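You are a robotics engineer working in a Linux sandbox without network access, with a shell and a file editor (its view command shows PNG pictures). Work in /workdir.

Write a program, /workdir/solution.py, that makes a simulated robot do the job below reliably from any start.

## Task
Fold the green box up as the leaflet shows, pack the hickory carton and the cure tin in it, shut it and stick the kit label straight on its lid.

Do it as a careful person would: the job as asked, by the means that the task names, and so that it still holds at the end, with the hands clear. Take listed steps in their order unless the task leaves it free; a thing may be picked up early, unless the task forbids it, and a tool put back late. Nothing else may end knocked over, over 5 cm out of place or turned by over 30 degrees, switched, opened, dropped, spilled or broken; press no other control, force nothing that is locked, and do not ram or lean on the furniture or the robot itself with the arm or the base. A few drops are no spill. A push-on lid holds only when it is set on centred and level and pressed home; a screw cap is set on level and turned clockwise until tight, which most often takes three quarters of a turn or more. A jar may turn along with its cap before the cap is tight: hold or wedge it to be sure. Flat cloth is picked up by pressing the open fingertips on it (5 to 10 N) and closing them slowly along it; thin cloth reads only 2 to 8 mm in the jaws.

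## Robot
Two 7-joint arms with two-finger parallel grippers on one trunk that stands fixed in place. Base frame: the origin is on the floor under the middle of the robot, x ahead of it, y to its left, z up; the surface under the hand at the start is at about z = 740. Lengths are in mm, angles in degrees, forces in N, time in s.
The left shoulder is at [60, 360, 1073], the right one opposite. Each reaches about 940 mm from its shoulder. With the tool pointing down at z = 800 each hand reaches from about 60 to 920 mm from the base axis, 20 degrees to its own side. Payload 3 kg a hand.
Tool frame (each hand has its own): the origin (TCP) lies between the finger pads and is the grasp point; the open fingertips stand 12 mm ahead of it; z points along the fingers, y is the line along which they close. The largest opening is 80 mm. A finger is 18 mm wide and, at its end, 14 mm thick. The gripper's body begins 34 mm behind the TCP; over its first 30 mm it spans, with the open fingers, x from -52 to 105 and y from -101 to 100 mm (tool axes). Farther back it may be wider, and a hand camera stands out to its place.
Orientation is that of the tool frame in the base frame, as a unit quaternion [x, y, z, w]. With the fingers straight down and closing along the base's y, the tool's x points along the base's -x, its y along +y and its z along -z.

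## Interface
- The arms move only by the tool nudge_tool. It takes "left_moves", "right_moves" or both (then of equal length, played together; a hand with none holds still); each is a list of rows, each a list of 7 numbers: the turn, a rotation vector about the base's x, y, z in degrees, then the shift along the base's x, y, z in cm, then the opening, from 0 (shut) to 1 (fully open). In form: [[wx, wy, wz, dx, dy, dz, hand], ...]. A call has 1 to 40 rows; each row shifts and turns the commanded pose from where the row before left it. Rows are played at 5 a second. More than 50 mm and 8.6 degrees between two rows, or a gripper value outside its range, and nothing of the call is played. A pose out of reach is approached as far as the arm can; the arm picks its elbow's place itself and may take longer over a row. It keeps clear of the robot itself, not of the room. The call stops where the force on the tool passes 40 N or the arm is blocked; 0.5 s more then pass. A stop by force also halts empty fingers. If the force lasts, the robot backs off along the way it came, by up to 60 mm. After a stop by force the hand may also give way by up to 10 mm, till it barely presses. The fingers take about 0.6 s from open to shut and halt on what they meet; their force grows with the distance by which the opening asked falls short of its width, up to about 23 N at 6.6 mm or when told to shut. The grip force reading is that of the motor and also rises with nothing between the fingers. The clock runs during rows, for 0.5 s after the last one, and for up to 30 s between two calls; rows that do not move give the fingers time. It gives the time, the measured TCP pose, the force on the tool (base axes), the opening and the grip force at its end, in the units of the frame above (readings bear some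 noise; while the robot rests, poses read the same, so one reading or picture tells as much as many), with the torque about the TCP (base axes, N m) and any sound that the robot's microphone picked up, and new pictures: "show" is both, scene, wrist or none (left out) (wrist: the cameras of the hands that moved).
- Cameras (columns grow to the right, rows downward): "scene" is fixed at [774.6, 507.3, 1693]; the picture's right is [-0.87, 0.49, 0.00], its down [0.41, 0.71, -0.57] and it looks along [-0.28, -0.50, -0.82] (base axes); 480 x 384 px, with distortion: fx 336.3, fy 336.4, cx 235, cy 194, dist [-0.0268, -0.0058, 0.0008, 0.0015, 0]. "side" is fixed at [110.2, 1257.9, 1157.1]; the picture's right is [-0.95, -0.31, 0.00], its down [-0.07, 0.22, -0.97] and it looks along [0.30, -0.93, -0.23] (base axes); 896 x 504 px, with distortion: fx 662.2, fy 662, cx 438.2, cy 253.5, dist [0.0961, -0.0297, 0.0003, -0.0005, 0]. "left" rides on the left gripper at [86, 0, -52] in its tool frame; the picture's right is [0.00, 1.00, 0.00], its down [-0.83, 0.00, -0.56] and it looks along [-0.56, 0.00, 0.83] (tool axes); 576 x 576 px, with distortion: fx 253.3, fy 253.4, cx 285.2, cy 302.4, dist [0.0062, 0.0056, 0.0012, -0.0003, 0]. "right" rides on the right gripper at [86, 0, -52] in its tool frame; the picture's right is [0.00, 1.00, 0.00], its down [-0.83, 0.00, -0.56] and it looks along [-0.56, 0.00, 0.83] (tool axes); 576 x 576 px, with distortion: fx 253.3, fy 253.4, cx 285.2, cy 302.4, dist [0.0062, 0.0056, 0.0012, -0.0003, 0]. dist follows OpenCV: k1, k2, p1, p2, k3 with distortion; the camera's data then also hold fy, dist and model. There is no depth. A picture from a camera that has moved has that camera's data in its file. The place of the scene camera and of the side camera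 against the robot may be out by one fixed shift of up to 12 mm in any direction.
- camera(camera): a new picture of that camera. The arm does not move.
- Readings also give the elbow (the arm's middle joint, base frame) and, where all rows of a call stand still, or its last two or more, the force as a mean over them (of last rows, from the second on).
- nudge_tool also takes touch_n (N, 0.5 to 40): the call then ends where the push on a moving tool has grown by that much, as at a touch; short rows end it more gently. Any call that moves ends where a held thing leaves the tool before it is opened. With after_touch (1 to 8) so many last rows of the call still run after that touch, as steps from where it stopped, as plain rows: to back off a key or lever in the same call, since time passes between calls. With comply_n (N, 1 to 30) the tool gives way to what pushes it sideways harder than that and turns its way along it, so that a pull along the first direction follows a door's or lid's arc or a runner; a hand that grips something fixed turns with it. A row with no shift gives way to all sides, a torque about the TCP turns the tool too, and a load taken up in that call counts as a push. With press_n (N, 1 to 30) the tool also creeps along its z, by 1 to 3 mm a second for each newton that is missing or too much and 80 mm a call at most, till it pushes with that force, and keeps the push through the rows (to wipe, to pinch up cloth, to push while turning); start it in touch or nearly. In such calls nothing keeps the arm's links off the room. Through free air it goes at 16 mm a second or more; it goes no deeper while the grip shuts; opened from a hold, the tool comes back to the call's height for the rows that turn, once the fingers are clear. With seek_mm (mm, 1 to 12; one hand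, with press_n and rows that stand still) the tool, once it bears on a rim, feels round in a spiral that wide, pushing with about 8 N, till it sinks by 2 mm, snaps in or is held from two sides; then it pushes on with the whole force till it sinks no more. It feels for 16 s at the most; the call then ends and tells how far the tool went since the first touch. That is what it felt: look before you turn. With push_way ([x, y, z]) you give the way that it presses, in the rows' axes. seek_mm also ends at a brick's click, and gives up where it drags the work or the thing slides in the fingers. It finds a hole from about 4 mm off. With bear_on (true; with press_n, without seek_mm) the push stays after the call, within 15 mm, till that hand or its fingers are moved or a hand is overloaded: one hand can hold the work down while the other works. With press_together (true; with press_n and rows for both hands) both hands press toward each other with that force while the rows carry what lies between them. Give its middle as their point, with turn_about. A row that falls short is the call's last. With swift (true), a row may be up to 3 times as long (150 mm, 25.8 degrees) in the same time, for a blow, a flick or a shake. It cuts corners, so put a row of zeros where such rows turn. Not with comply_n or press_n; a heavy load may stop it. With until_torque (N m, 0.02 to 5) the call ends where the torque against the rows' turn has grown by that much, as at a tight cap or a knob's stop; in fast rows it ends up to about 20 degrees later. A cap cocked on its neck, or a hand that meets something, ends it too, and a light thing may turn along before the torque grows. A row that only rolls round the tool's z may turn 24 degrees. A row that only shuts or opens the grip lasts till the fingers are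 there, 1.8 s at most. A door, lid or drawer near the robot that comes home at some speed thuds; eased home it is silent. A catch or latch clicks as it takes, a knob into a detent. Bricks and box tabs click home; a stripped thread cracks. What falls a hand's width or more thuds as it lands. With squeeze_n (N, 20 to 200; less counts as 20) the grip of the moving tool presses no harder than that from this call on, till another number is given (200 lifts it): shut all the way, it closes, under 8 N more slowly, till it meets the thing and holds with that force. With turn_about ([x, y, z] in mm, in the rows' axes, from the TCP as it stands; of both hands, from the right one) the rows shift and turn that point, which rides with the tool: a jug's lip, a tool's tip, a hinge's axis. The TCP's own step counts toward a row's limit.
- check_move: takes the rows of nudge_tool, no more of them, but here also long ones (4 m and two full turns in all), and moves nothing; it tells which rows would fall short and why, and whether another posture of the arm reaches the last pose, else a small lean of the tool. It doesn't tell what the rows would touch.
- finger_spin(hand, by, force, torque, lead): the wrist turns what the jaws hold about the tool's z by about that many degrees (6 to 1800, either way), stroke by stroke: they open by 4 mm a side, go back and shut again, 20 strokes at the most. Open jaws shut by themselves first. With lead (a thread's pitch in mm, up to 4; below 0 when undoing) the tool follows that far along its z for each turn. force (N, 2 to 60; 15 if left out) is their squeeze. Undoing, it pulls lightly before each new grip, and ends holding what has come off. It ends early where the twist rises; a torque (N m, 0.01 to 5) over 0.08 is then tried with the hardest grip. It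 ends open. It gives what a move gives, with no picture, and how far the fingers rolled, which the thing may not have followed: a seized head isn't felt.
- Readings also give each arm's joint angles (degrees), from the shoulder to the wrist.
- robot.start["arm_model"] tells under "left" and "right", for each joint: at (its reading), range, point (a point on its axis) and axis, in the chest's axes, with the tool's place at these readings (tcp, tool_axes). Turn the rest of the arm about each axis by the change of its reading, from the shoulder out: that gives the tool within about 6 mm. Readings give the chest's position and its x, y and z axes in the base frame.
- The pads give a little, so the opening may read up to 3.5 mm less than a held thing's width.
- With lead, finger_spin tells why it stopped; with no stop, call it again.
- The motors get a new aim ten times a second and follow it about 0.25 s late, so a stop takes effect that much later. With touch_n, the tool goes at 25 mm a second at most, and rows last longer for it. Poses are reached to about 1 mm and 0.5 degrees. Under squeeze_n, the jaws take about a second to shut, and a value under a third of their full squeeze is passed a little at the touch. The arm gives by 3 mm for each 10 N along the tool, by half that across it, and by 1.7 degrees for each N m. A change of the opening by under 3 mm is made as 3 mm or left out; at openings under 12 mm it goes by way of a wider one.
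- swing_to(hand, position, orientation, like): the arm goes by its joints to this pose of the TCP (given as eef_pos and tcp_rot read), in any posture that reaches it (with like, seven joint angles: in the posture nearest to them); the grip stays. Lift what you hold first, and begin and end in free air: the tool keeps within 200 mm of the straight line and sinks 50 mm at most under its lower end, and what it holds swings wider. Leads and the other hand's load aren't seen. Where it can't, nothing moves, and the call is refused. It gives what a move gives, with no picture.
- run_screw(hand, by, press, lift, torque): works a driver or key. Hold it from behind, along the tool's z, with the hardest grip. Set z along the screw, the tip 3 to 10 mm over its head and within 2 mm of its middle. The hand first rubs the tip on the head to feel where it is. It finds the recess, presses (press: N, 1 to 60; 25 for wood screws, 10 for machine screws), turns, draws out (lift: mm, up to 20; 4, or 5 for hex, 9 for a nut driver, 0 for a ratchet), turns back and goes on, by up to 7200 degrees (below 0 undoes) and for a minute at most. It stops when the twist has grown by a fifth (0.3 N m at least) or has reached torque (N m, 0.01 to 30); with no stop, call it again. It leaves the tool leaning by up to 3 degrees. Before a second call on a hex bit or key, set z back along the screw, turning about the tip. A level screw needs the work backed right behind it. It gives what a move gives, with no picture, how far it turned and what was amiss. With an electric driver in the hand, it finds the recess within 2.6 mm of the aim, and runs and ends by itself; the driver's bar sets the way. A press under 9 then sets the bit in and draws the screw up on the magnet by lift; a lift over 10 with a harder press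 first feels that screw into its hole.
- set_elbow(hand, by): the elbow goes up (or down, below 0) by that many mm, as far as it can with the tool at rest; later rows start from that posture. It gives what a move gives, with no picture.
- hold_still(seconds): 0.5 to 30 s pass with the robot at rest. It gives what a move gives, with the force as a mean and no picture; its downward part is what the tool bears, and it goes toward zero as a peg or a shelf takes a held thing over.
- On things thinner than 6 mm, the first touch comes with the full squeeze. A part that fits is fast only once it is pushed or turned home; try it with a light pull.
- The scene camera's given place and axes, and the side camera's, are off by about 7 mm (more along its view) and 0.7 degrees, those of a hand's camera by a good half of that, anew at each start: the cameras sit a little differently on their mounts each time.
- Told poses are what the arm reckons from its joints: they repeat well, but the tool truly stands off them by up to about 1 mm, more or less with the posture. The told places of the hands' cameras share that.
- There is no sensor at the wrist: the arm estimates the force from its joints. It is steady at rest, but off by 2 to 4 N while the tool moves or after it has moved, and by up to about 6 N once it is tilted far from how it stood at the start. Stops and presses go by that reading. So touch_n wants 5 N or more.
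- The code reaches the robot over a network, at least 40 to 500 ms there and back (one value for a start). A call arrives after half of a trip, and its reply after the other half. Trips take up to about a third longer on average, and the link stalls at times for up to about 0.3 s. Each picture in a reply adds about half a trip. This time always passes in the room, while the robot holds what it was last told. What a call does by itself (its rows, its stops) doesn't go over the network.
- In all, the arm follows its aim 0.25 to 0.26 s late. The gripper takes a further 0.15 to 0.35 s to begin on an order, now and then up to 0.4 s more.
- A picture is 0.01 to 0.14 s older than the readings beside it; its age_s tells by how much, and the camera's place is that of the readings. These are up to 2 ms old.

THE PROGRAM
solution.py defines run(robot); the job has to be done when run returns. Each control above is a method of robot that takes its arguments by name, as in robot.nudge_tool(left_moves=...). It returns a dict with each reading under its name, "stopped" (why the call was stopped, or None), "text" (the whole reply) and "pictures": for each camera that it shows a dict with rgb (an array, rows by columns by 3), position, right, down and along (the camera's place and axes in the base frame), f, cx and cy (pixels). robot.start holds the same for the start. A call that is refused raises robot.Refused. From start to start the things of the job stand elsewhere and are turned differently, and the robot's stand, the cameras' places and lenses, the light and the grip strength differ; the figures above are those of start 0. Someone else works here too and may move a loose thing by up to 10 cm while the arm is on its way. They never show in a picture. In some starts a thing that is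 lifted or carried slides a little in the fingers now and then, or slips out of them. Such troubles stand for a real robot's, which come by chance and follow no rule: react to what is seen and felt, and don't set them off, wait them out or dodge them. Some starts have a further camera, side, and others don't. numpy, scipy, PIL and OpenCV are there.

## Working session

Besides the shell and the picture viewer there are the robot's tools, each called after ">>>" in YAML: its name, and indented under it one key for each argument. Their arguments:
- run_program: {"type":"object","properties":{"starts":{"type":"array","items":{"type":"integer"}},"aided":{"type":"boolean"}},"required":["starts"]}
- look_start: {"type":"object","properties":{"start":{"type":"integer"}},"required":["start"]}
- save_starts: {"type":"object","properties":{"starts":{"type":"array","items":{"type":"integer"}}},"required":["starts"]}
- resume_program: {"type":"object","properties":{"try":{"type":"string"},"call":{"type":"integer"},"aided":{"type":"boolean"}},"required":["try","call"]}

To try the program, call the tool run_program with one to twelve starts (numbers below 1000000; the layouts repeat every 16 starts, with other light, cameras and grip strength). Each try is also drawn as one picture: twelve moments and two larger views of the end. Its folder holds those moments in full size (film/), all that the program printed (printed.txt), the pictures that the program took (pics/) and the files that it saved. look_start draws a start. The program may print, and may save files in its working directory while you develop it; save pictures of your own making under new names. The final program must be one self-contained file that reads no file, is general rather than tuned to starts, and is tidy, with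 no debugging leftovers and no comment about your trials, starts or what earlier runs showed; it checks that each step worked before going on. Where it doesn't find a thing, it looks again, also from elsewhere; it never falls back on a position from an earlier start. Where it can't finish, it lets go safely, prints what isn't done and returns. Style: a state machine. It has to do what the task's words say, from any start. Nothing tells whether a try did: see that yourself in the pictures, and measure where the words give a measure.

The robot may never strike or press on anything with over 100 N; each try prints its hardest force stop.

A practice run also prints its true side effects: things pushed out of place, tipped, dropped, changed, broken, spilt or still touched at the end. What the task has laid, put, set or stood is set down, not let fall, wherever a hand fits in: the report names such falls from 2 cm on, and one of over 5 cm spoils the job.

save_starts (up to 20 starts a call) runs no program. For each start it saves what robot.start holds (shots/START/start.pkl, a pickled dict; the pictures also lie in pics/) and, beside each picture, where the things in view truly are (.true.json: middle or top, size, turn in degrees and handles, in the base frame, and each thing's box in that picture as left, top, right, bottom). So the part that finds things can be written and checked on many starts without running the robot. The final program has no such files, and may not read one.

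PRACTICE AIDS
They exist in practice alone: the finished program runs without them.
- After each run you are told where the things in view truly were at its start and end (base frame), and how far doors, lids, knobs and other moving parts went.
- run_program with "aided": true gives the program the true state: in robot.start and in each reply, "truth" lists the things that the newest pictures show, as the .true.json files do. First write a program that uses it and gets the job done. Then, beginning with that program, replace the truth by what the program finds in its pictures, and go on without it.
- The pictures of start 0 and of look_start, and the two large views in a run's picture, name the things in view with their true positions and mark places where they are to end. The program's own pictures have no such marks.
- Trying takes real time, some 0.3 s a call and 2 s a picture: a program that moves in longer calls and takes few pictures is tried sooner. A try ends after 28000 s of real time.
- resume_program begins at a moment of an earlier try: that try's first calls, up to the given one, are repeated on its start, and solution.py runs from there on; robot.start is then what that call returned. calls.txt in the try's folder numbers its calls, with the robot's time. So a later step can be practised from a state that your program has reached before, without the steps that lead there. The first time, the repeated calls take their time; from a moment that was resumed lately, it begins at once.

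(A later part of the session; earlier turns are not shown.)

```bash
cd /workdir && cat src/b_model.py src/d_plan.py
```

```text
# ---------------------------------------------------------------- the box

CARD = 3.0
HALF_U, HALF_V = 108.2, 66.6   # the floor's creases
WALL_U = 105.0                 # the ears' creases, and the middle of a rolled side wall
WALL_HEIGHT = 65.0
LID_U, LID_LENGTH = 97.0, 129.4

# name: parent, a point on the crease, the way from the crease into the panel, outline when flat
MIDDLE_PANELS = {
    "floor": (None, (0, 0), (0, 1), [(108.2, -66.6), (108.2, 66.6)]),
    "front": ("floor", (0, -66.6), (0, -1), [(105, -131.6), (105, -66.6)]),
    "back": ("floor", (0, 66.6), (0, 1), [(105, 66.6), (105, 131.6)]),
    "lid": ("back", (0, 131.6), (0, 1), [(97, 131.6), (97, 261)]),
    "tuck": ("lid", (0, 261), (0, 1), [(92, 261), (92, 303), (85, 314.5), (73, 319.8)]),
}
SIDE_PANELS = {
    "outer": ("floor", (108.2, 0), (1, 0), [(108.2, -67.5), (173.3, -67.5), (173.3, 67.5), (108.2, 67.5)]),
    "rim": ("outer", (173.3, 0), (1, 0), [(173.3, -63), (180.1, -63), (180.1, 63), (173.3, 63)]),
    "inner": ("rim", (180.1, 0), (1, 0), [(180.1, -63), (243, -60.4), (243, 60.4), (180.1, 63)]),
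    "front ear": ("front", (105, 0), (1, 0), [(105, -129.3), (142, -126.6), (167, -113.5), (167, -70), (105, -70)]),
    "back ear": ("back", (105, 0), (1, 0), [(105, 70), (167, 70), (167, 113.5), (142, 126.6), (105, 129.3)]),
    "wing": ("lid", (97, 0), (1, 0), [(97, 133.5), (113, 139), (130, 153), (153, 189), (153, 235), (97, 254.7)]),
}


class Panel:
    """A convex piece of the blank, with points along its outline."""

    def __init__(self, parent, crease, outward, outline):
        self.parent = parent
        self.pivot = vec(*crease, CARD / 2)
        self.axis = np.cross(vec(*outward, 0), Z)
        self.corners = np.array([(u, v, CARD / 2) for u, v in outline])
        self.rim, self.rim_out, self.normals = outline_points(self.corners)
        self.rim_along = np.cross(Z, self.rim_out)
        self.offsets = np.sum(self.normals * self.corners, axis=1)


def outline_points(corners, spacing=7):
    """Points along a level anticlockwise outline, their outward normals, and the sides' normals."""
    sides = np.roll(corners, -1, axis=0) - corners
    normals = unit(np.cross(sides, Z))
    points, outs = [], []
    for corner, side, normal in zip(corners, sides, normals):
        count = max(1, int(np.linalg.norm(side) / spacing))
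        points += [corner + side * (k + 0.5) / count for k in range(count)]
        outs += [normal] * count
    return np.array(points), np.array(outs), normals


def build_panels():
    def flipped(outline):
        return [(-u, v) for u, v in reversed(outline)]

    panels = {name: Panel(parent, crease, outward, half + flipped(half))
              for name, (parent, crease, outward, half) in MIDDLE_PANELS.items()}
    for side in SIDES:
        for name, (parent, (u, v), _, outline) in SIDE_PANELS.items():
            panels[name, side] = Panel(parent if parent in MIDDLE_PANELS else (parent, side), (side * u, v),
                                       (side, 0), outline if side == RIGHT else flipped(outline))
    return panels


PANELS = build_panels()
SLOT = {name: 3 + k for k, name in enumerate(list(PANELS)[1:])}
RIM_OWNER = np.concatenate([np.full(len(panel.rim), SLOT.get(name, 0)) for name, panel in PANELS.items()])
LARGE_CREASES = ["front", "back", "lid", "tuck", ("outer", LEFT), ("outer", RIGHT)]


def fold_matrix(axis, angle):
    cross = np.array([[0, -axis[2], axis[1]], [axis[2], 0, -axis[0]], [-axis[1], axis[0], 0]])
    return np.eye(3) + sin(angle) * cross + (1 - cos(angle)) * cross @ cross


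class Box:
    """The box as a vector: x, y, yaw and the fold angle of each crease."""

    def __init__(self, state):
        self.state = np.array(state, float)
        self.firm = set()  # creases that the rolled walls have locked square

    @classmethod
    def flat(cls, pose):
        return cls(np.r_[pose, np.zeros(len(SLOT))])

    @property
    def pose(self):
        return self.state[:3]

    def __getitem__(self, crease):
        return self.state[SLOT[crease]]

    def __setitem__(self, crease, angle):
        self.state[SLOT[crease]] = angle

    def lock(self, side):
        self.firm |= {"front", "back"} | {(name, side) for name in SIDE_PANELS if name != "wing"}
        for crease in self.firm:
            self[crease] = 90

    def frames(self):
        """For each panel, the turn and shift that take it from the flat blank to its place."""
        frames = {}
        for name, panel in PANELS.items():
            if panel.parent is None:
                frames[name] = fold_matrix(Z, self.state[2]), vec(*self.state[:2], 0)
            else:
                turn, shift = frames[panel.parent]
                fold = fold_matrix(panel.axis, self[name])
                frames[name] = turn @ fold, shift + turn @ (panel.pivot - fold @ panel.pivot)
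        return frames

    @property
    def lid_slope(self):
        """The lid's angle over the table: 0 when flat behind the box, 180 when shut."""
        return self["back"] + self["lid"]

    def hulls(self):
        return [PANELS[name].corners @ turn.T + shift for name, (turn, shift) in self.frames().items()]

    def rims(self, eye):
        """Outline points of the faces that are turned to the eye, their normals and tangents."""
        points, outs, tangents = [], [], []
        for name, (turn, shift) in self.frames().items():
            panel = PANELS[name]
            facing = np.clip((eye - shift) @ turn[:, 2] / 20, -1, 1)
            points.append(panel.rim @ turn.T + shift + turn[:, 2] * facing * CARD / 2)
            outs.append(panel.rim_out @ turn.T)
            tangents.append(panel.rim_along @ turn.T)
        return np.vstack(points), np.vstack(outs), np.vstack(tangents)

    def contrast(self, view, points, outs, tangents):
        """The image to search, the points with no card behind them, and those with card far behind."""
        distance = np.linalg.norm(points - view.eye, axis=1)
        across = unit(np.cross(points - view.eye, tangents))
        across *= (np.sign(np.sum(across * outs, axis=1)) * np.maximum(distance / 100, 4))[:, None]
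        shows = self.depth(view.eye, unit(points - outs - view.eye)) > distance - 5
        beyond = self.depth(view.eye, unit(points + across - view.eye))
        return view.greenness, shows & np.isinf(beyond), shows & (beyond > distance + 10)

    def depth(self, eye, rays):
        """How far each ray goes before it meets the card."""
        nearest = np.full(len(rays), np.inf)
        for name, (turn, shift) in self.frames().items():
            panel = PANELS[name]
            origin, along = (eye - shift) @ turn, rays @ turn
            slope = np.where(np.abs(along[:, 2]) < 1e-6, 1e-6, along[:, 2])
            for face in (0, CARD):
                reach = (face - origin[2]) / slope
                spots = origin + along * reach[:, None]
                inside = (spots @ panel.normals.T < panel.offsets + 1.3).all(axis=1)
                nearest = np.where(inside & (reach > 0), np.minimum(nearest, reach), nearest)
        return nearest


# ---------------------------------------------------------------- the other things

def block(xs, ys, zs):
    return np.array([(x, y, z) for x in xs for y in ys for z in zs], float)


def slab(length, width, bottom, top):
    return block((-length / 2, length / 2), (-width / 2, width / 2), (bottom, top))


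def is_pink(view):
    red, green, blue = np.moveaxis(view.rgb, 2, 0)
    return (red - green > 4 + 0.07 * red) & (blue - green > -0.25 * (red - green)) & (green > 0.4 * red)


def is_orange(view):
    red, green, blue = np.moveaxis(view.rgb, 2, 0)
    return (red - blue > 6 + 0.3 * red) & (np.abs((red + blue) / 2 - green) < 0.25 * (red - blue))


Item = namedtuple("Item", "name size colour")
CARTON = Item("hickory carton", (110, 52, 21), is_orange)
TIN = Item("cure tin", (90, 54, 21), is_pink)
ITEMS = (CARTON, TIN)

# How an item lies: its pose, and its length, width and height that way up.
Lie = namedtuple("Lie", "pose size")

LABEL_WIDTH, LABEL_LENGTH = 76.0, 114.0
FEEDER_HEIGHT = 75.0
FEEDER = block((-60, 60), (-33, 85), (0, FEEDER_HEIGHT))  # in the label's frame; the label juts out toward -y


class Label:
    """The label lying level: x, y, yaw and height. Its long side runs along its own y."""

    RIM, OUTS, _ = outline_points(block((-1, 1), (-1, 1), [0])[[0, 2, 3, 1]] * vec(LABEL_WIDTH, LABEL_LENGTH, 0) / 2, 4)

    def __init__(self, pose, height):
        self.state = np.r_[pose, height]

    @property
    def pose(self):
        return self.state[:3]

    def rims(self, _eye):
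        outs = rot(Z, self.state[2]).apply(self.OUTS)
        return placed(self.pose, self.RIM) + Z * self.state[3], outs, np.cross(Z, outs)

    def contrast(self, view, points, outs, _tangents):
        beside = view.sample(view.light, view.project(points + 7 * outs)[None])[0]
        dark = beside < 0.6 * view.table_light
        return view.light, dark, np.zeros_like(dark)


# ---------------------------------------------------------------- where things go

WORK_YAW = -90.0                       # the front wall faces the robot
WORK_Y = {LEFT: 120.0, RIGHT: 205.0}   # where the box stands while a hand works beside that side
SHUT_Y = 50.0
MIDDLE = vec(0, 60, 0)                 # of the flat blank
CAGES = (("front", "back"), ("front", "tuck"), ("front", "wing"), ("wing", "wing"))


def in_reach(side, points, nearest=310):
    """Whether the hand gets to these points with its fingers down."""
    distance = np.linalg.norm(points[..., :2] - SHOULDER[side], axis=-1)
    return (distance > nearest) & (distance < 785)


def hand_footprint(heading):
    """Points round the hand's body and camera, seen from above, from the middle of the fingertips."""
    points = [(x, y, 0) for x in (-31, 31) for y in (-100, -50, 0, 50, 100)] + [(-52, 0, 0), (70, 0, 0), (106, 0, 0)]
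    return upright(heading).apply(points)


def finger_extent(turn, normal):
    """How far the shut fingers stand out from their middle along a level direction."""
    return 9 * np.abs(normal @ turn.apply(X)) + 14 * np.abs(normal @ turn.apply(Y))


def slide_paths(start, goal):
    """Ways for the flat blank, as poses: over to where it can turn freely, round, and on to its goal."""
    turn = wrap(goal[2] - start[2])
    first, last = placed(start, MIDDLE) + Z * start[2], placed(goal, MIDDLE) + Z * (start[2] + turn)
    paths = []
    for nearer in (0, 25, 50, 75, 100):
        pivot = last - X * nearer
        keys = [first, pivot - Z * turn, pivot, last] if abs(turn) > 45 or nearer else [first, last]
        path = np.vstack([first] + [np.linspace(old, new, int(np.linalg.norm((new - old) / (20, 20, 5))) + 2)[1:]
                                    for old, new in zip(keys, keys[1:])])
        paths.append(path - rot(Z, path[:, 2:]).apply(MIDDLE))
    return paths


def notch(kind, side):
    """An inner corner of the blank's outline: a point and an outward normal for each of its edges."""
    edges = {"front": (((167, -80, 0), X), ((180, -66, 0), -Y)),
             "back": (((167, 80, 0), X), ((180, 66, 0), Y)),
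             "wing": (((142, 126.6, 0), vec(0.073, 0.997, 0)), ((130, 153, 0), vec(0.843, -0.539, 0))),
             "tuck": (((95, 280, 0), X), ((97, 254.7, 0), vec(0.332, 0.943, 0)))}[kind]
    return [(vec(*point) * (side, 1, 1), normal * (side, 1, 1)) for point, normal in edges]


def in_notch(edges, poses, turn, play):
    """Where the shut fingers stand in a notch of the blank at these poses, play away from both edges."""
    yaws = rot(Z, poses[:, 2:])
    normals = np.stack([yaws.apply(normal) for _, normal in edges], axis=1)
    points = np.stack([yaws.apply(point) + poses * (1, 1, 0) for point, _ in edges], axis=1)
    levels = np.sum(normals * points, axis=2) + finger_extent(turn, normals) + play
    return np.linalg.solve(normals[..., :2], levels[..., None])[..., 0] @ np.eye(2, 3)


def run_lengths(flags):
    """For each entry, how many in a row are set from there on."""
    stops = np.where(np.r_[flags, False], len(flags), np.arange(len(flags) + 1))
    return np.minimum.accumulate(stops[::-1])[:0:-1] - np.arange(len(flags))


def cages_along(path, room):
    """Cover a path with cages: a finger of each hand in two opposite notches of the blank.

    Gives, for each stretch, {side: (notch, turn)} and its poses. The last may end short of the goal.
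    """
    options = []
    for (near, far), flip, order in product(CAGES, SIDES, (1, -1)):
        notches = dict(zip(SIDES, (notch(near, flip), notch(far, -flip))[::order]))
        turns, lengths, tips = {}, {}, {}
        for side in SIDES:
            turns[side], runs = [], []
            for heading in (180, 150, 210, 120, 240, 180 + 90 * side):
                tips[side] = in_notch(notches[side], path, upright(heading), 6)
                clearance = room.clearance(tips[side][:, None] + hand_footprint(heading)).min(axis=1)
                turns[side].append(upright(heading))
                runs.append(run_lengths(in_reach(side, tips[side]) & (clearance > 5)))
            lengths[side] = np.array(runs)
        across = unit(tips[LEFT] - tips[RIGHT])[:, 1]
        length = np.min([run_lengths(across > cos(58))] + [lengths[side].max(axis=0) for side in SIDES], axis=0)
        options.append((length + 0.3 * np.maximum(across, 0) + 0.5 * (far != "wing"), notches, turns, lengths))
    stretches, first = [], 0
    while first < len(path) - 1:
        merit, notches, turns, lengths = max(options, key=lambda option: option[0][first])
        count = int(merit[first])
        if count < 2:
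            break
        cage = {side: (notches[side], turns[side][np.argmax(lengths[side][:, first] >= count)]) for side in SIDES}
        stretches.append((cage, path[first:first + count]))
        first += count - 1
    return stretches


def next_cage(paths, room):
    """The first stretch of the best of these paths; None if the hands cannot get at the blank."""
    def cost(plan):
        rank, stretches = plan
        return np.linalg.norm((stretches[-1][1][-1] - paths[rank][-1]) / (8, 8, 1)) + len(stretches) + 0.3 * rank

    plans = [(rank, stretches) for rank, path in enumerate(paths) if (stretches := cages_along(path, room))]
    return min(plans, key=cost)[1][0] if plans else None


def work_area(paths, work_x):
    """The cells that the blank, the box and the hands beside them will pass over."""
    hulls = [hull for pose in np.vstack(paths[::2]) for hull in Box.flat(pose).hulls()]
    hulls.append(block((work_x - 75, work_x + 135), (0, WORK_Y[LEFT] + 345), [0]))
    hulls.append(block((work_x - 140, work_x + 300), (0, WORK_Y[RIGHT] + 150), [0]))
    return ndimage.distance_transform_edt(~Plan.cover(hulls)) * Plan.CELL < 30


def footprint(lie, margin=0):
    return placed(lie.pose, slab(lie.size[0] + 2 * margin, lie.size[1] + 2 * margin, 0, 0))


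def parking_place(lie, banned, room, edge):
    """The nearest pose at which an item is out of the way and the left hand has room; or None."""
    grid = np.stack(np.meshgrid(Plan.xs, Plan.ys, [0.0], indexing="ij"), axis=-1)[:, :, 0]
    usable = in_reach(LEFT, grid, 370) & in_reach(LEFT, grid + 20 * X) & (grid[..., 0] > edge + 75) & (grid[..., 0] < edge + 480) & (grid[..., 1] > 0)
    best = np.inf, None
    for heading in (90, 135, 180, 225):
        covered = correlate(banned.astype(np.float32), Plan.stencil([slab(*lie.size[:2], 0, 0)], heading, 80))
        spots = grid[usable & (covered < 0.5)]
        clearance = room.clearance(spots[:, None] + hand_footprint(heading)).min(axis=1)
        costs = np.linalg.norm(spots[:, :2] - lie.pose[:2], axis=1) + 10 * np.maximum(60 - clearance, 0)
        costs[clearance < 10] = np.inf
        if len(costs) and costs.min() < best[0]:
            best = costs.min(), vec(*spots[np.argmin(costs), :2], heading)
    return best[1]
```

```bash
cd /workdir && cat src/e_folds.py
```

```text
# ---------------------------------------------------------------- moves on the box, in its own frame

FRONT_CREASE = vec(0, -HALF_V, CARD / 2)
BACK_CREASE = vec(0, HALF_V, CARD / 2)
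LID_CREASE = BACK_CREASE + Z * WALL_HEIGHT
ROLL_V = -28.0  # where a side wall is rolled, clear of the upright lid
FLOOR_HOLD = (-40, 32), rot(X, -40) * FORWARD, 26  # spot, turn and force of the hand that pins the floor


def lean(angle, toward=0):
    """Tips the top of the tool toward a heading."""
    return rot(rot(Z, toward).apply(Y), angle)


def ray(angle):
    """The direction at an angle over the table, from +v toward -v."""
    return vec(0, cos(angle), sin(angle))


def hold_down(arms, side, spot, turn, force):
    """Pin the card to the table with the open fingertips."""
    arms.one(side, [way((*spot, 14), turn, 80)], step=45)
    if not arms.one(side, [way((*spot, -5), turn, 80)], step=2, touch_n=5):
        raise Trouble("no card under the fingers")
    arms.press(side, force, rows=5, bear_on=True)


def pinch(arms, side, thickest=8):
    arms.one(side, [jaws(0)] * 2)
    if not 0.8 < arms.gap(side) < thickest:
        raise Trouble(f"the {HAND[side]} hand has {arms.gap(side):.1f} mm in its jaws")


def unpinch(arms, side, *shifts):
    """Open the jaws, draw the hand back and then shift it, with u counted toward its own side."""
    clear = drawn_back(arms.at(side), 45)
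    arms.one(side, [jaws(45)] * 3 + [clear] + [moved(clear, side * u, v, z) for u, v, z in shifts])


def leave_front_wall(arms, side):
    unpinch(arms, side, (0, -35, 15), (150, -35, 45))


def leave_tuck(arms, side):
    unpinch(arms, side, (200, 0, 40))


def pinch_front_wall(arms, side, angle, u=60, tilt=10):
    """Take the front wall from above and stand it upright. Gives the grip."""
    grip = way((u, -HALF_V, 42), lean(tilt) * OUTWARD, 56)
    wall = -HALF_V - 42 * cos(angle) / 2
    arms.sided(side, [way((200, -100, 240), grip.turn, 56), way((u + 15, -100, 140), grip.turn),
                      way((u, wall - 2, 85), grip.turn), way((u, wall, 42), grip.turn), grip], step=35)
    pinch(arms, side)
    return mirrored(side, grip._replace(gap=0))


def carry_box(arms, side, grip, pose):
    """Slide the pinched box to a pose, which becomes the frame."""
    arms.one(side, [moved(grip, 0, 0, 4)], step=4)
    arms.frame = pose
    arms.one(side, [moved(grip, 0, 0, 4)], step=15, angle=4)
    arms.one(side, [grip], step=2)


def prise_front_wall(arms, angle):
    """Push a corner of the fingers against the edge of the low wall and lift the wall by friction.

    Gives the v of the wall's crease, for the blank slides a little.
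    """
    turn, toe, u, crease = rot(Z, 20) * FORWARD, vec(-9, -14, 0), 12, -HALF_V

    def on_edge(wall, radius, tilt=0):
        spot = vec(u, crease, table - under) + radius * ray(180 - wall)
        return way(vec(*spot[:2], max(spot[2], table)), rot(X, tilt) * turn, spot=toe)

    arms.one(RIGHT, [way((u, -45, 70), turn, 0), way((u, -45, 8), turn)], step=45)
    arms.one(RIGHT, [way((u, -45, 3.5), turn)], step=4)
    arms.press(RIGHT, 6)
    table, under = arms.at(RIGHT).tip[2] - CARD - 0.4, 5 * (angle > 0)
    arms.one(RIGHT, [way((u, -45, 12 + 90 * sin(angle)), turn), way((u, -140, 12 + 90 * sin(angle)), turn, spot=toe)])
    hold_down(arms, LEFT, *FLOOR_HOLD)
    for _ in range(3):
        radius = WALL_HEIGHT - 5
        arms.one(RIGHT, [on_edge(angle, radius + 14), STILL], step=5)
        idle = arms.force(RIGHT)[1]
        for _ in range(6):
            arms.one(RIGHT, [on_edge(angle, radius), STILL], step=4, loaded=True)
            push = idle - arms.force(RIGHT)[1]
            if push > 7:
                break
            radius -= max(1.5, 0.7 * (8 - push))
        shift = (arms.at(RIGHT).tip + turn.apply(toe))[1] + WALL_HEIGHT * cos(angle) - crease
        crease, radius = crease + shift, radius + shift
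        arms.one(RIGHT, [on_edge(wall, radius) for wall in (1, 2, 3, 4, 5.5, 7, *range(9, 46, 3)) if wall > angle],
                 step=4, loaded=True)
        if idle - arms.force(RIGHT)[1] > 3.5:
            arms.one(RIGHT, [on_edge(wall, np.interp(wall, (50, 80), (radius, 54)), (wall - 45) / 3)
                             for wall in range(48, 81, 4)], step=5, loaded=True)
            return crease
        arms.one(RIGHT, [way((u, crease - 80, z), turn, spot=toe) for z in (45, 12)], step=15)
    raise Trouble("the front wall does not come up")


def fold_front_wall(arms, angle):
    """The left hand pins the floor; the right one bends the front wall far past upright."""
    def behind(wall, radius):
        turn = rot(X, np.interp(wall, (40, 130), (0, 28))) * FORWARD
        spot = vec(55, crease, CARD / 2) + radius * ray(180 - wall) + CARD / 2 * ray(270 - wall)
        return way(spot, turn, 0, (-9, 0, 0))

    holder = FLOOR_HOLD[1]
    arms.both({LEFT: [way((-130, 60, 240), FORWARD, 80), way((-70, 100, 130), holder)],
               RIGHT: [way((150, -60, 240), FORWARD, 0), way((30, -90, 110), rot(Z, 20) * FORWARD)]}, step=45)
    if angle < 44:
        crease = prise_front_wall(arms, angle * (angle > 5))
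        arms.one(RIGHT, [behind(76, 55)], step=10, loaded=True)
    else:
        crease = -HALF_V
        hold_down(arms, LEFT, *FLOOR_HOLD)
        arms.one(RIGHT, [behind(55, 105), behind(25, 65)] + [behind(wall, 55) for wall in range(35, 77, 7)], step=15)
    arms.one(RIGHT, [behind(wall, 55) for wall in range(83, 133, 7)], step=10, loaded=True)
    for wall in (145, 151, 156, 160, 163, 166, 169, 172, 175):
        arms.one(RIGHT, [behind(wall, 55), STILL], step=10, loaded=True)
        if np.linalg.norm(arms.force(RIGHT)) > 19:
            break
    arms.one(RIGHT, [behind(wall, 55) for wall in range(130, 55, -12)] + [behind(60, 120)], step=15)
    arms.one(LEFT, [way((-60, 50, 130), holder)], step=40)


def crease_back_wall(arms, grip):
    """The left hand pins the lid; the right one lifts the floor by the front wall, about the back crease."""
    def lifted(angle):
        return swung(swung(grip, FRONT_CREASE, X, min(0.75 * angle, 44)), BACK_CREASE, X, -angle)

    holder = lean(15, 180) * upright(180)
    arms.one(LEFT, [way((-60, 215, 110), holder, 80)], step=40)
    hold_down(arms, LEFT, (-60, 215), holder, 21)
    arms.one(RIGHT, [lifted(angle) for angle in np.linspace(0, 78, 19)[1:]], step=14, loaded=True)
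    arms.one(RIGHT, [lifted(angle) for angle in range(78, 39, -6)], step=20, loaded=True)
    arms.one(LEFT, [way((-65, 215, 40), holder), way((-220, 210, 170), holder)], step=40)
    arms.one(RIGHT, [lifted(angle) for angle in range(36, -1, -6)], step=20, loaded=True)
    leave_front_wall(arms, RIGHT)


def fold_back_wall(arms, slope):
    """The right hand pins a side flap; the left one draws the lid over by its far edge."""
    def behind(angle):
        turn = rot(X, np.interp(angle, (45, 80), (10, 0))) * FORWARD
        overlap = np.interp(angle, (35, 90), (34, 24))
        spot = vec(-20, HALF_V, 0) + 252 * ray(angle) - overlap * (Z if angle < 90 else ray(angle))
        return way(spot, turn, 0, (9, 0, 0))

    holder = lean(12) * OUTWARD
    start = moved(behind(slope), 0, 25, 0)
    arms.both({LEFT: [way((-150, 120, 330), FORWARD, 0), moved(start, 0, -10, 75)],
               RIGHT: [way((222, 0, 130), holder, 80)]}, step=45)
    hold_down(arms, RIGHT, (222, 0), holder, 20)
    arms.one(LEFT, [start, behind(slope)], step=20)
    arms.one(LEFT, [behind(angle) for angle in np.linspace(slope, 156, 24)[1:]], step=28, loaded=True)
    arms.one(LEFT, [behind(angle) for angle in range(145, 49, -8)] + [moved(behind(49), 0, 0, 110)], step=36)
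    arms.one(RIGHT, [way((230, 0, 120), holder)], step=40)


def fold_back_ear(arms, side, wall):
    """One finger goes behind the ear and takes it in, past its place."""
    def behind(ear, off=0):
        tilt = wall if off else wall + min(14, 90 - wall) * cos(ear)
        spot = BACK_CREASE + WALL_U * X + rot(X, tilt).apply(42 * Y + rot(Y, -ear).apply((50, 0, -10 - off)))
        turn = lean(35, np.interp(ear, (30, 95), (0, -30))) * upright(np.interp(ear, (5, 95), (0, -90)))
        return way(spot, turn, 70, (0, -42, 0))

    start = behind(0, 14)
    arms.sided(side, [moved(start, 45, 0, 130), moved(start, 45, 0, 20), start], step=35)
    arms.sided(side, [behind(ear) for ear in range(10, 151, 10)], step=15, angle=8.5, loaded=True)
    arms.sided(side, [behind(ear) for ear in range(135, 78, -14)] + [moved(behind(80), 25, -15, 60)], step=20)


def fold_front_ear(arms, side):
    def before(ear, off=0):
        normal = rot(Z, ear).apply(-Y)
        spot = vec(WALL_U, -HALF_V, 42) + rot(Z, ear).apply(46 * X)
        return way(spot + normal * (CARD / 2 + finger_extent(FORWARD, normal) + off), lean(12) * FORWARD, 0)

    start = before(-40, 8)
    arms.sided(side, [moved(start, 20, 0, 75), moved(start, 0, 0, 45), start], step=35)
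    arms.sided(side, [before(ear) for ear in range(-30, 161, 10)], step=15, loaded=True)
    arms.sided(side, [before(ear) for ear in range(144, 79, -16)] + [moved(before(80), 30, 0, 80)], step=25)


def raise_side_flap(arms, side, grip, wall_is_loose):
    """The other hand tips the box by the front wall, so that a finger gets under the flap and creases it."""
    def under(u, v, z, tilt=40):
        return way((u, v, z), lean(tilt) * FORWARD, 80, (0, -40, 0))

    def swing(angle):
        return under(HALF_U + 118 * cos(angle), np.interp(angle, (20, 70), (-35, -5)), CARD / 2 + 118 * sin(angle),
                     np.interp(angle, (20, 90), (40, 15)))

    arms.sided(side, [under(275, -35, 130), under(275, -35, 14)], step=35)
    tipped = swung(swung(grip, FRONT_CREASE, X, 24 * wall_is_loose), HALF_V * Y, X, -24)
    arms.one(-side, [tipped], step=15)
    arms.sided(side, [under(226, -35, 14)], step=15)
    arms.one(-side, [grip], step=10)
    arms.press(-side, 10, bear_on=True)
    arms.sided(side, [swing(angle) for angle in range(14, 95, 8)], step=20, loaded=True)
    arms.sided(side, [swing(angle) for angle in range(85, 39, -9)] + [moved(swing(40), 30, 0, 70)], step=25)


def astride_wall(u, z, tilt, gap):
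    """The jaws astride a side wall, the outer finger's inner face at u."""
    return way((u, ROLL_V, z), lean(tilt) * FORWARD, gap, (0, -gap / 2, 0))


def behind_flap(u, z):
    """The back of the inner finger at (u, z)."""
    return way((u, ROLL_V, z), lean(14) * FORWARD, 42, (0, 35, 0))


def over_wall(angle):
    """Behind the inner wall where it stands at an angle over the side wall's top."""
    radius = np.interp(angle, (20, 80), (42, 48))
    return behind_flap(104 - radius * cos(angle), 68 + radius * sin(angle))


def curl_side_flap(arms, side):
    """Push the flap up with the back of a finger, and begin to roll its end over the ears."""
    def up(angle):
        return behind_flap(HALF_U + 114 * cos(angle), CARD / 2 + 114 * sin(angle))

    arms.sided(side, [behind_flap(245, 170), behind_flap(240, 60), up(31)], step=35)
    arms.sided(side, [up(angle) for angle in range(40, 91, 10)], step=22, loaded=True)
    arms.sided(side, [over_wall(angle) for angle in (80, 70, 60, 50, 40)], step=10, loaded=True)


def gather_side_flap(arms, side):
    """Draw a flap that is curled already, but has sprung open, back over the ears."""
    arms.sided(side, [behind_flap(245, 170), behind_flap(125, 130), behind_flap(125, 90)], step=35)
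    arms.sided(side, [behind_flap(118, 68), behind_flap(90, 66), behind_flap(66, 66)], step=8, loaded=True)


def seat_side_wall(arms, side):
    """Close the jaws on the curled flap and press it down. Gives True where its tabs are home."""
    def play(*keys):
        arms.sided(side, [w for key in keys for w in (astride_wall(*key), STILL)], step=6, loaded=True, giving=True)

    arms.sided(side, [over_wall(20), over_wall(12), astride_wall(112, 45, 10, 42), astride_wall(112, 34, 0, 42)],
               step=7, loaded=True)
    clicks = arms.clicks
    for outer in (110, 111.5, 108.5, 110):
        # Leaning inward, the inner finger lifts the wall, so that its tabs ride over the floor.
        play((113, 30, -8, 32), (113, 30, -10, 24), (113, 30, -10, 19), (112, 30, -8, 14))
        play((outer + 1, 30, -4, 10), (outer, 28, 0, 10))
        if arms.gap(side) < 11:
            arms.press(side, 22, rows=8, giving=True)
            play((outer + 2, arms.at(side).tip[2] + 5, 0, 14))
            arms.press(side, 16, rows=6, giving=True)
            if arms.clicks > clicks or arms.at(side).tip[2] < 22.4:
                return True
    return False


def leave_side_wall(arms, side):
    arms.one(side, [moved(arms.at(side), 0, 0, 10)] + [jaws(28)] * 2, giving=True)
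    arms.sided(side, [astride_wall(119, 100, 0, 28), way((220, -40, 170), FORWARD)])


def on_tuck(back, slope, tuck, gap, u=0):
    """Astride the tuck flap, for given angles of the back wall, the lid over the table and the tuck."""
    spot = BACK_CREASE + u * X + WALL_HEIGHT * ray(back) + LID_LENGTH * ray(slope) + 34 * ray(slope + tuck)
    return way(spot, rot(X, max(slope + tuck, 72) - 90) * OUTWARD, gap)


def hold_by_tuck(arms, side, box, back, slope, u=0):
    """Pinch the tuck, bring the back wall and the lid to the given angles and lean on them."""
    now, goal = vec(box["back"], box.lid_slope, box["tuck"]), vec(back, slope, 0)
    start = on_tuck(*now, 64, u)
    above = drawn_back(start, 50)
    arms.sided(side, [way((220, 40, 310), OUTWARD, 64), way((u + 40, above.tip[1] - 20, 290), above.turn), above, start],
               step=35)
    pinch(arms, side)
    steps = int(np.abs(goal - now).max() / 5) + 2
    arms.sided(side, [on_tuck(*angles, 0, u) for angles in np.linspace(now, goal, steps)[1:]], step=15)
    arms.press(side, 7, bear_on=True)


def fold_wing(arms, side, slope):
    """Hook the wing, take it round to the lid's inner face and squeeze it flat there."""
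    tilt = rot(X, slope - 90)

    def hooked(wing):
        radius, finger = (46, 49) if wing < 90 else (np.interp(wing, (90, 120), (32, 44)), 35)
        spot = LID_CREASE + LID_U * X + tilt.apply(rot(Z, -wing).apply((radius, CARD / 2, 76)))
        return way(spot, tilt * lean(np.interp(wing, (60, 120), (55, 74))) * OUTWARD, 70, (0, finger, 0))

    def astride(u, gap):
        return way(LID_CREASE + LID_U * X + tilt.apply((u, -2, 76)), hooked(128).turn, gap)

    start, clear = hooked(-14), way((260, 40, 280), OUTWARD)
    arms.sided(side, [clear, moved(start, 70, 0, 50), moved(start, 40, 0, 0), start], step=35, angle=8.5)
    arms.sided(side, [hooked(wing) for wing in (0, 15, 30, 45, 60, 75, 89, 100, 114, 128)], step=12, loaded=True)
    for gap in (40, 22, 11):
        arms.sided(side, [astride(-27, gap), STILL, STILL], step=12, loaded=True)
    arms.sided(side, [astride(-27, 60), STILL, STILL, astride(20, 60), astride(80, 60)], step=12)
    arms.sided(side, [clear], step=35, angle=8.5)


def fold_tuck(arms, side, u):
    """With the tuck in the jaws, lay the lid back under it until the crease is bent past square."""
    arms.sided(side, [on_tuck(90, 88 - 66 * t, 106 * t, 0, u) for t in np.linspace(0, 1, 21)[1:]], step=20, loaded=True)
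    arms.sided(side, [on_tuck(90, 22 + 43 * t, 106 - 56 * min(1, 1.3 * t), 0, u) for t in np.linspace(0, 1, 9)[1:]],
               step=20, loaded=True)


def shut_lid(arms, slope, tuck):
    """The left hand bends the tuck under and steers it in behind the front wall; the right one backs the box."""
    def driving(lid, flap, tilt, gap=None):
        corner, turn = LID_CREASE + LID_LENGTH * ray(lid), rot(X, tilt) * OUTWARD
        outer = corner + CARD / 2 * ray(lid + flap - 90)
        if gap is None:
            normal = ray(lid - 90)
            gap = (corner + CARD / 2 * normal - outer - 35 * ray(lid + flap)) @ normal / (ray(tilt) @ normal)
        extra = 14 if lid + flap < 179 + tilt else 0
        return way(outer + (35 + extra) * ray(lid + flap), turn, gap, (0, gap / 2 + extra, 0))

    def drive(old, new, steps):
        arms.sided(LEFT, [driving(*key) for key in np.linspace(old, new, steps + 1)[1:]], step=8, loaded=True)

    def on_lid(lid, gap, tilt):
        spot = LID_CREASE + 86 * ray(lid) + CARD / 2 * ray(lid - 90)
        return way(spot, rot(X, tilt) * OUTWARD, gap, (0, -gap / 2, 0))

    backstop = rot(Y, 20) * rot(X, -32) * upright(90)
    start = driving(slope, tuck - 15, 0, 70)
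    arms.one(RIGHT, [way((330, 60, 200), upright(45), 80)], step=35)
    arms.sided(LEFT, [way((200, 20, 320), OUTWARD, 70), moved(start, 0, 0, 45), start], step=35)
    drive((slope, tuck - 15, 0, 70), (slope, tuck, 0, 70), 2)
    drive((slope, tuck, 0, 70), (88, tuck + 10, 0, 70), 5)
    drive((88, tuck + 10, 0, 70), (100, 78, 0, 70), 5)
    drive((100, 80, 0, 70), (122, 88, 12, 70), 5)
    arms.one(RIGHT, [way(spot, backstop) for spot in ((190, 105, 130), (100, 105, 70), (20, 100, 42), (20, 75, 42))])
    drive((122, 88, 12, 70), (130, 95, 15, 56), 4)
    drive((130, 95, 15), (140, 115, 20), 5)
    drive((140, 115, 20), (149, 115, 25), 3)
    drive((149, 115, 25), (157, 115, 28), 3)
    drive((157, 115, 28), (164, 110, 28), 3)
    arms.sided(LEFT, [on_lid(*key) for key in np.linspace((165, 52, 28), (167, 70, 24), 5)], step=8, loaded=True)
    arms.sided(LEFT, [on_lid(171, 70, 20), on_lid(175, 70, 16), on_lid(179, 70, 12)], step=6, loaded=True)
    arms.one(RIGHT, [way((20, 100, 45), backstop), way((190, 105, 130), backstop), way((260, 60, 220), upright(45))])
    arms.press(LEFT, 12, rows=8)
    arms.sided(LEFT, [way((0, -75, 120), OUTWARD), way((60, -75, 200), OUTWARD)], step=20)


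# ---------------------------------------------------------------- moves with the label

LABEL_SPOT = vec(19, 0, WALL_HEIGHT + CARD)  # where the leaflet shows it, in the box frame


def on_overhang(v, z, gap):
    """In the label's frame: the lower finger's inner edge at (v, z), the jaws astride the end that juts out."""
    return way((0, v, z), rot(X, 25) * OUTWARD, gap, (0, gap / 2, 0))


def peel_label(arms, side):
    """Bend the label's free end up with one finger, pinch it and peel the label off its backing."""
    arms.sided(side, [on_overhang(-70, 58, 56), on_overhang(-53, 58, 56)], step=10)
    arms.sided(side, [on_overhang(v, z, 56) for v, z in ((-50, 60), (-46, 65), (-42, 71), (-38, 77), (-32, 83), (-26, 87))],
               step=3)
    arms.sided(side, [on_overhang(-26, 87, gap) for gap in (48, 40, 32, 24, 16, 8, 0, 0)])
    arms.sided(side, [on_overhang(-22, 104, 0)], step=4)
    arms.sided(side, [on_overhang(-10, 140, 0)], step=6)
    arms.sided(side, [on_overhang(0, 180, 0), way((0, 0, 220), OUTWARD)], step=10)


def press_on_lid(arms, side, u, v, turn, stay=False):
    """Press on the lid with the shut fingertips."""
    arms.one(side, [way((u, v, 85), turn, 0), way((u, v, 73), turn)], step=25)
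    if not arms.one(side, [way((u, v, 56), turn)], step=3, touch_n=6):
        raise Trouble("no lid under the fingers")
    arms.press(side, 10, bear_on=stay)
    if not stay:
        arms.one(side, [way((u, v, 85), turn)], step=15)


def lay_label(arms, side, free_length):
    """Set the label's far edge on the lid, have the other hand press it there and slide out from under it."""
    straight, presser = upright(90 - 90 * side), rot(X, -26) * upright(90)
    turn, edge = rot(X, 45) * straight, LABEL_SPOT + Y * LABEL_LENGTH / 2

    def lowered(angle, short=0):
        return way(edge + (free_length - short) * ray(180 - angle), turn, 0)

    arms.one(side, [way((edge[0], 0, 220), straight), moved(lowered(52, -2), 0, 0, 30)], step=20)
    arms.one(-side, [way((-side * 210, 110, 200), upright(90 + 45 * side), 0), way((edge[0], 130, 130), presser)], step=40)
    arms.one(side, [lowered(52, -2)], step=6)
    arms.one(side, [lowered(45), lowered(38), lowered(30, 0.5), lowered(22, 1), lowered(17, 2), lowered(12, 3)], step=4)
    press_on_lid(arms, -side, edge[0], 42, presser, stay=True)
    arms.one(side, [jaws(20)] * 3)
    arms.one(side, [way((edge[0], -36, 86), turn), way((edge[0], -75, 88), turn)], step=3)
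    arms.one(side, [way((edge[0], -110, 110), turn), way((side * 170, -110, 160), turn), way((side * 250, -40, 250), straight)])
    arms.one(-side, [moved(arms.at(-side), 0, 0, 20)])
    for v in (0, -38):
        press_on_lid(arms, -side, edge[0], v, upright(90))
```

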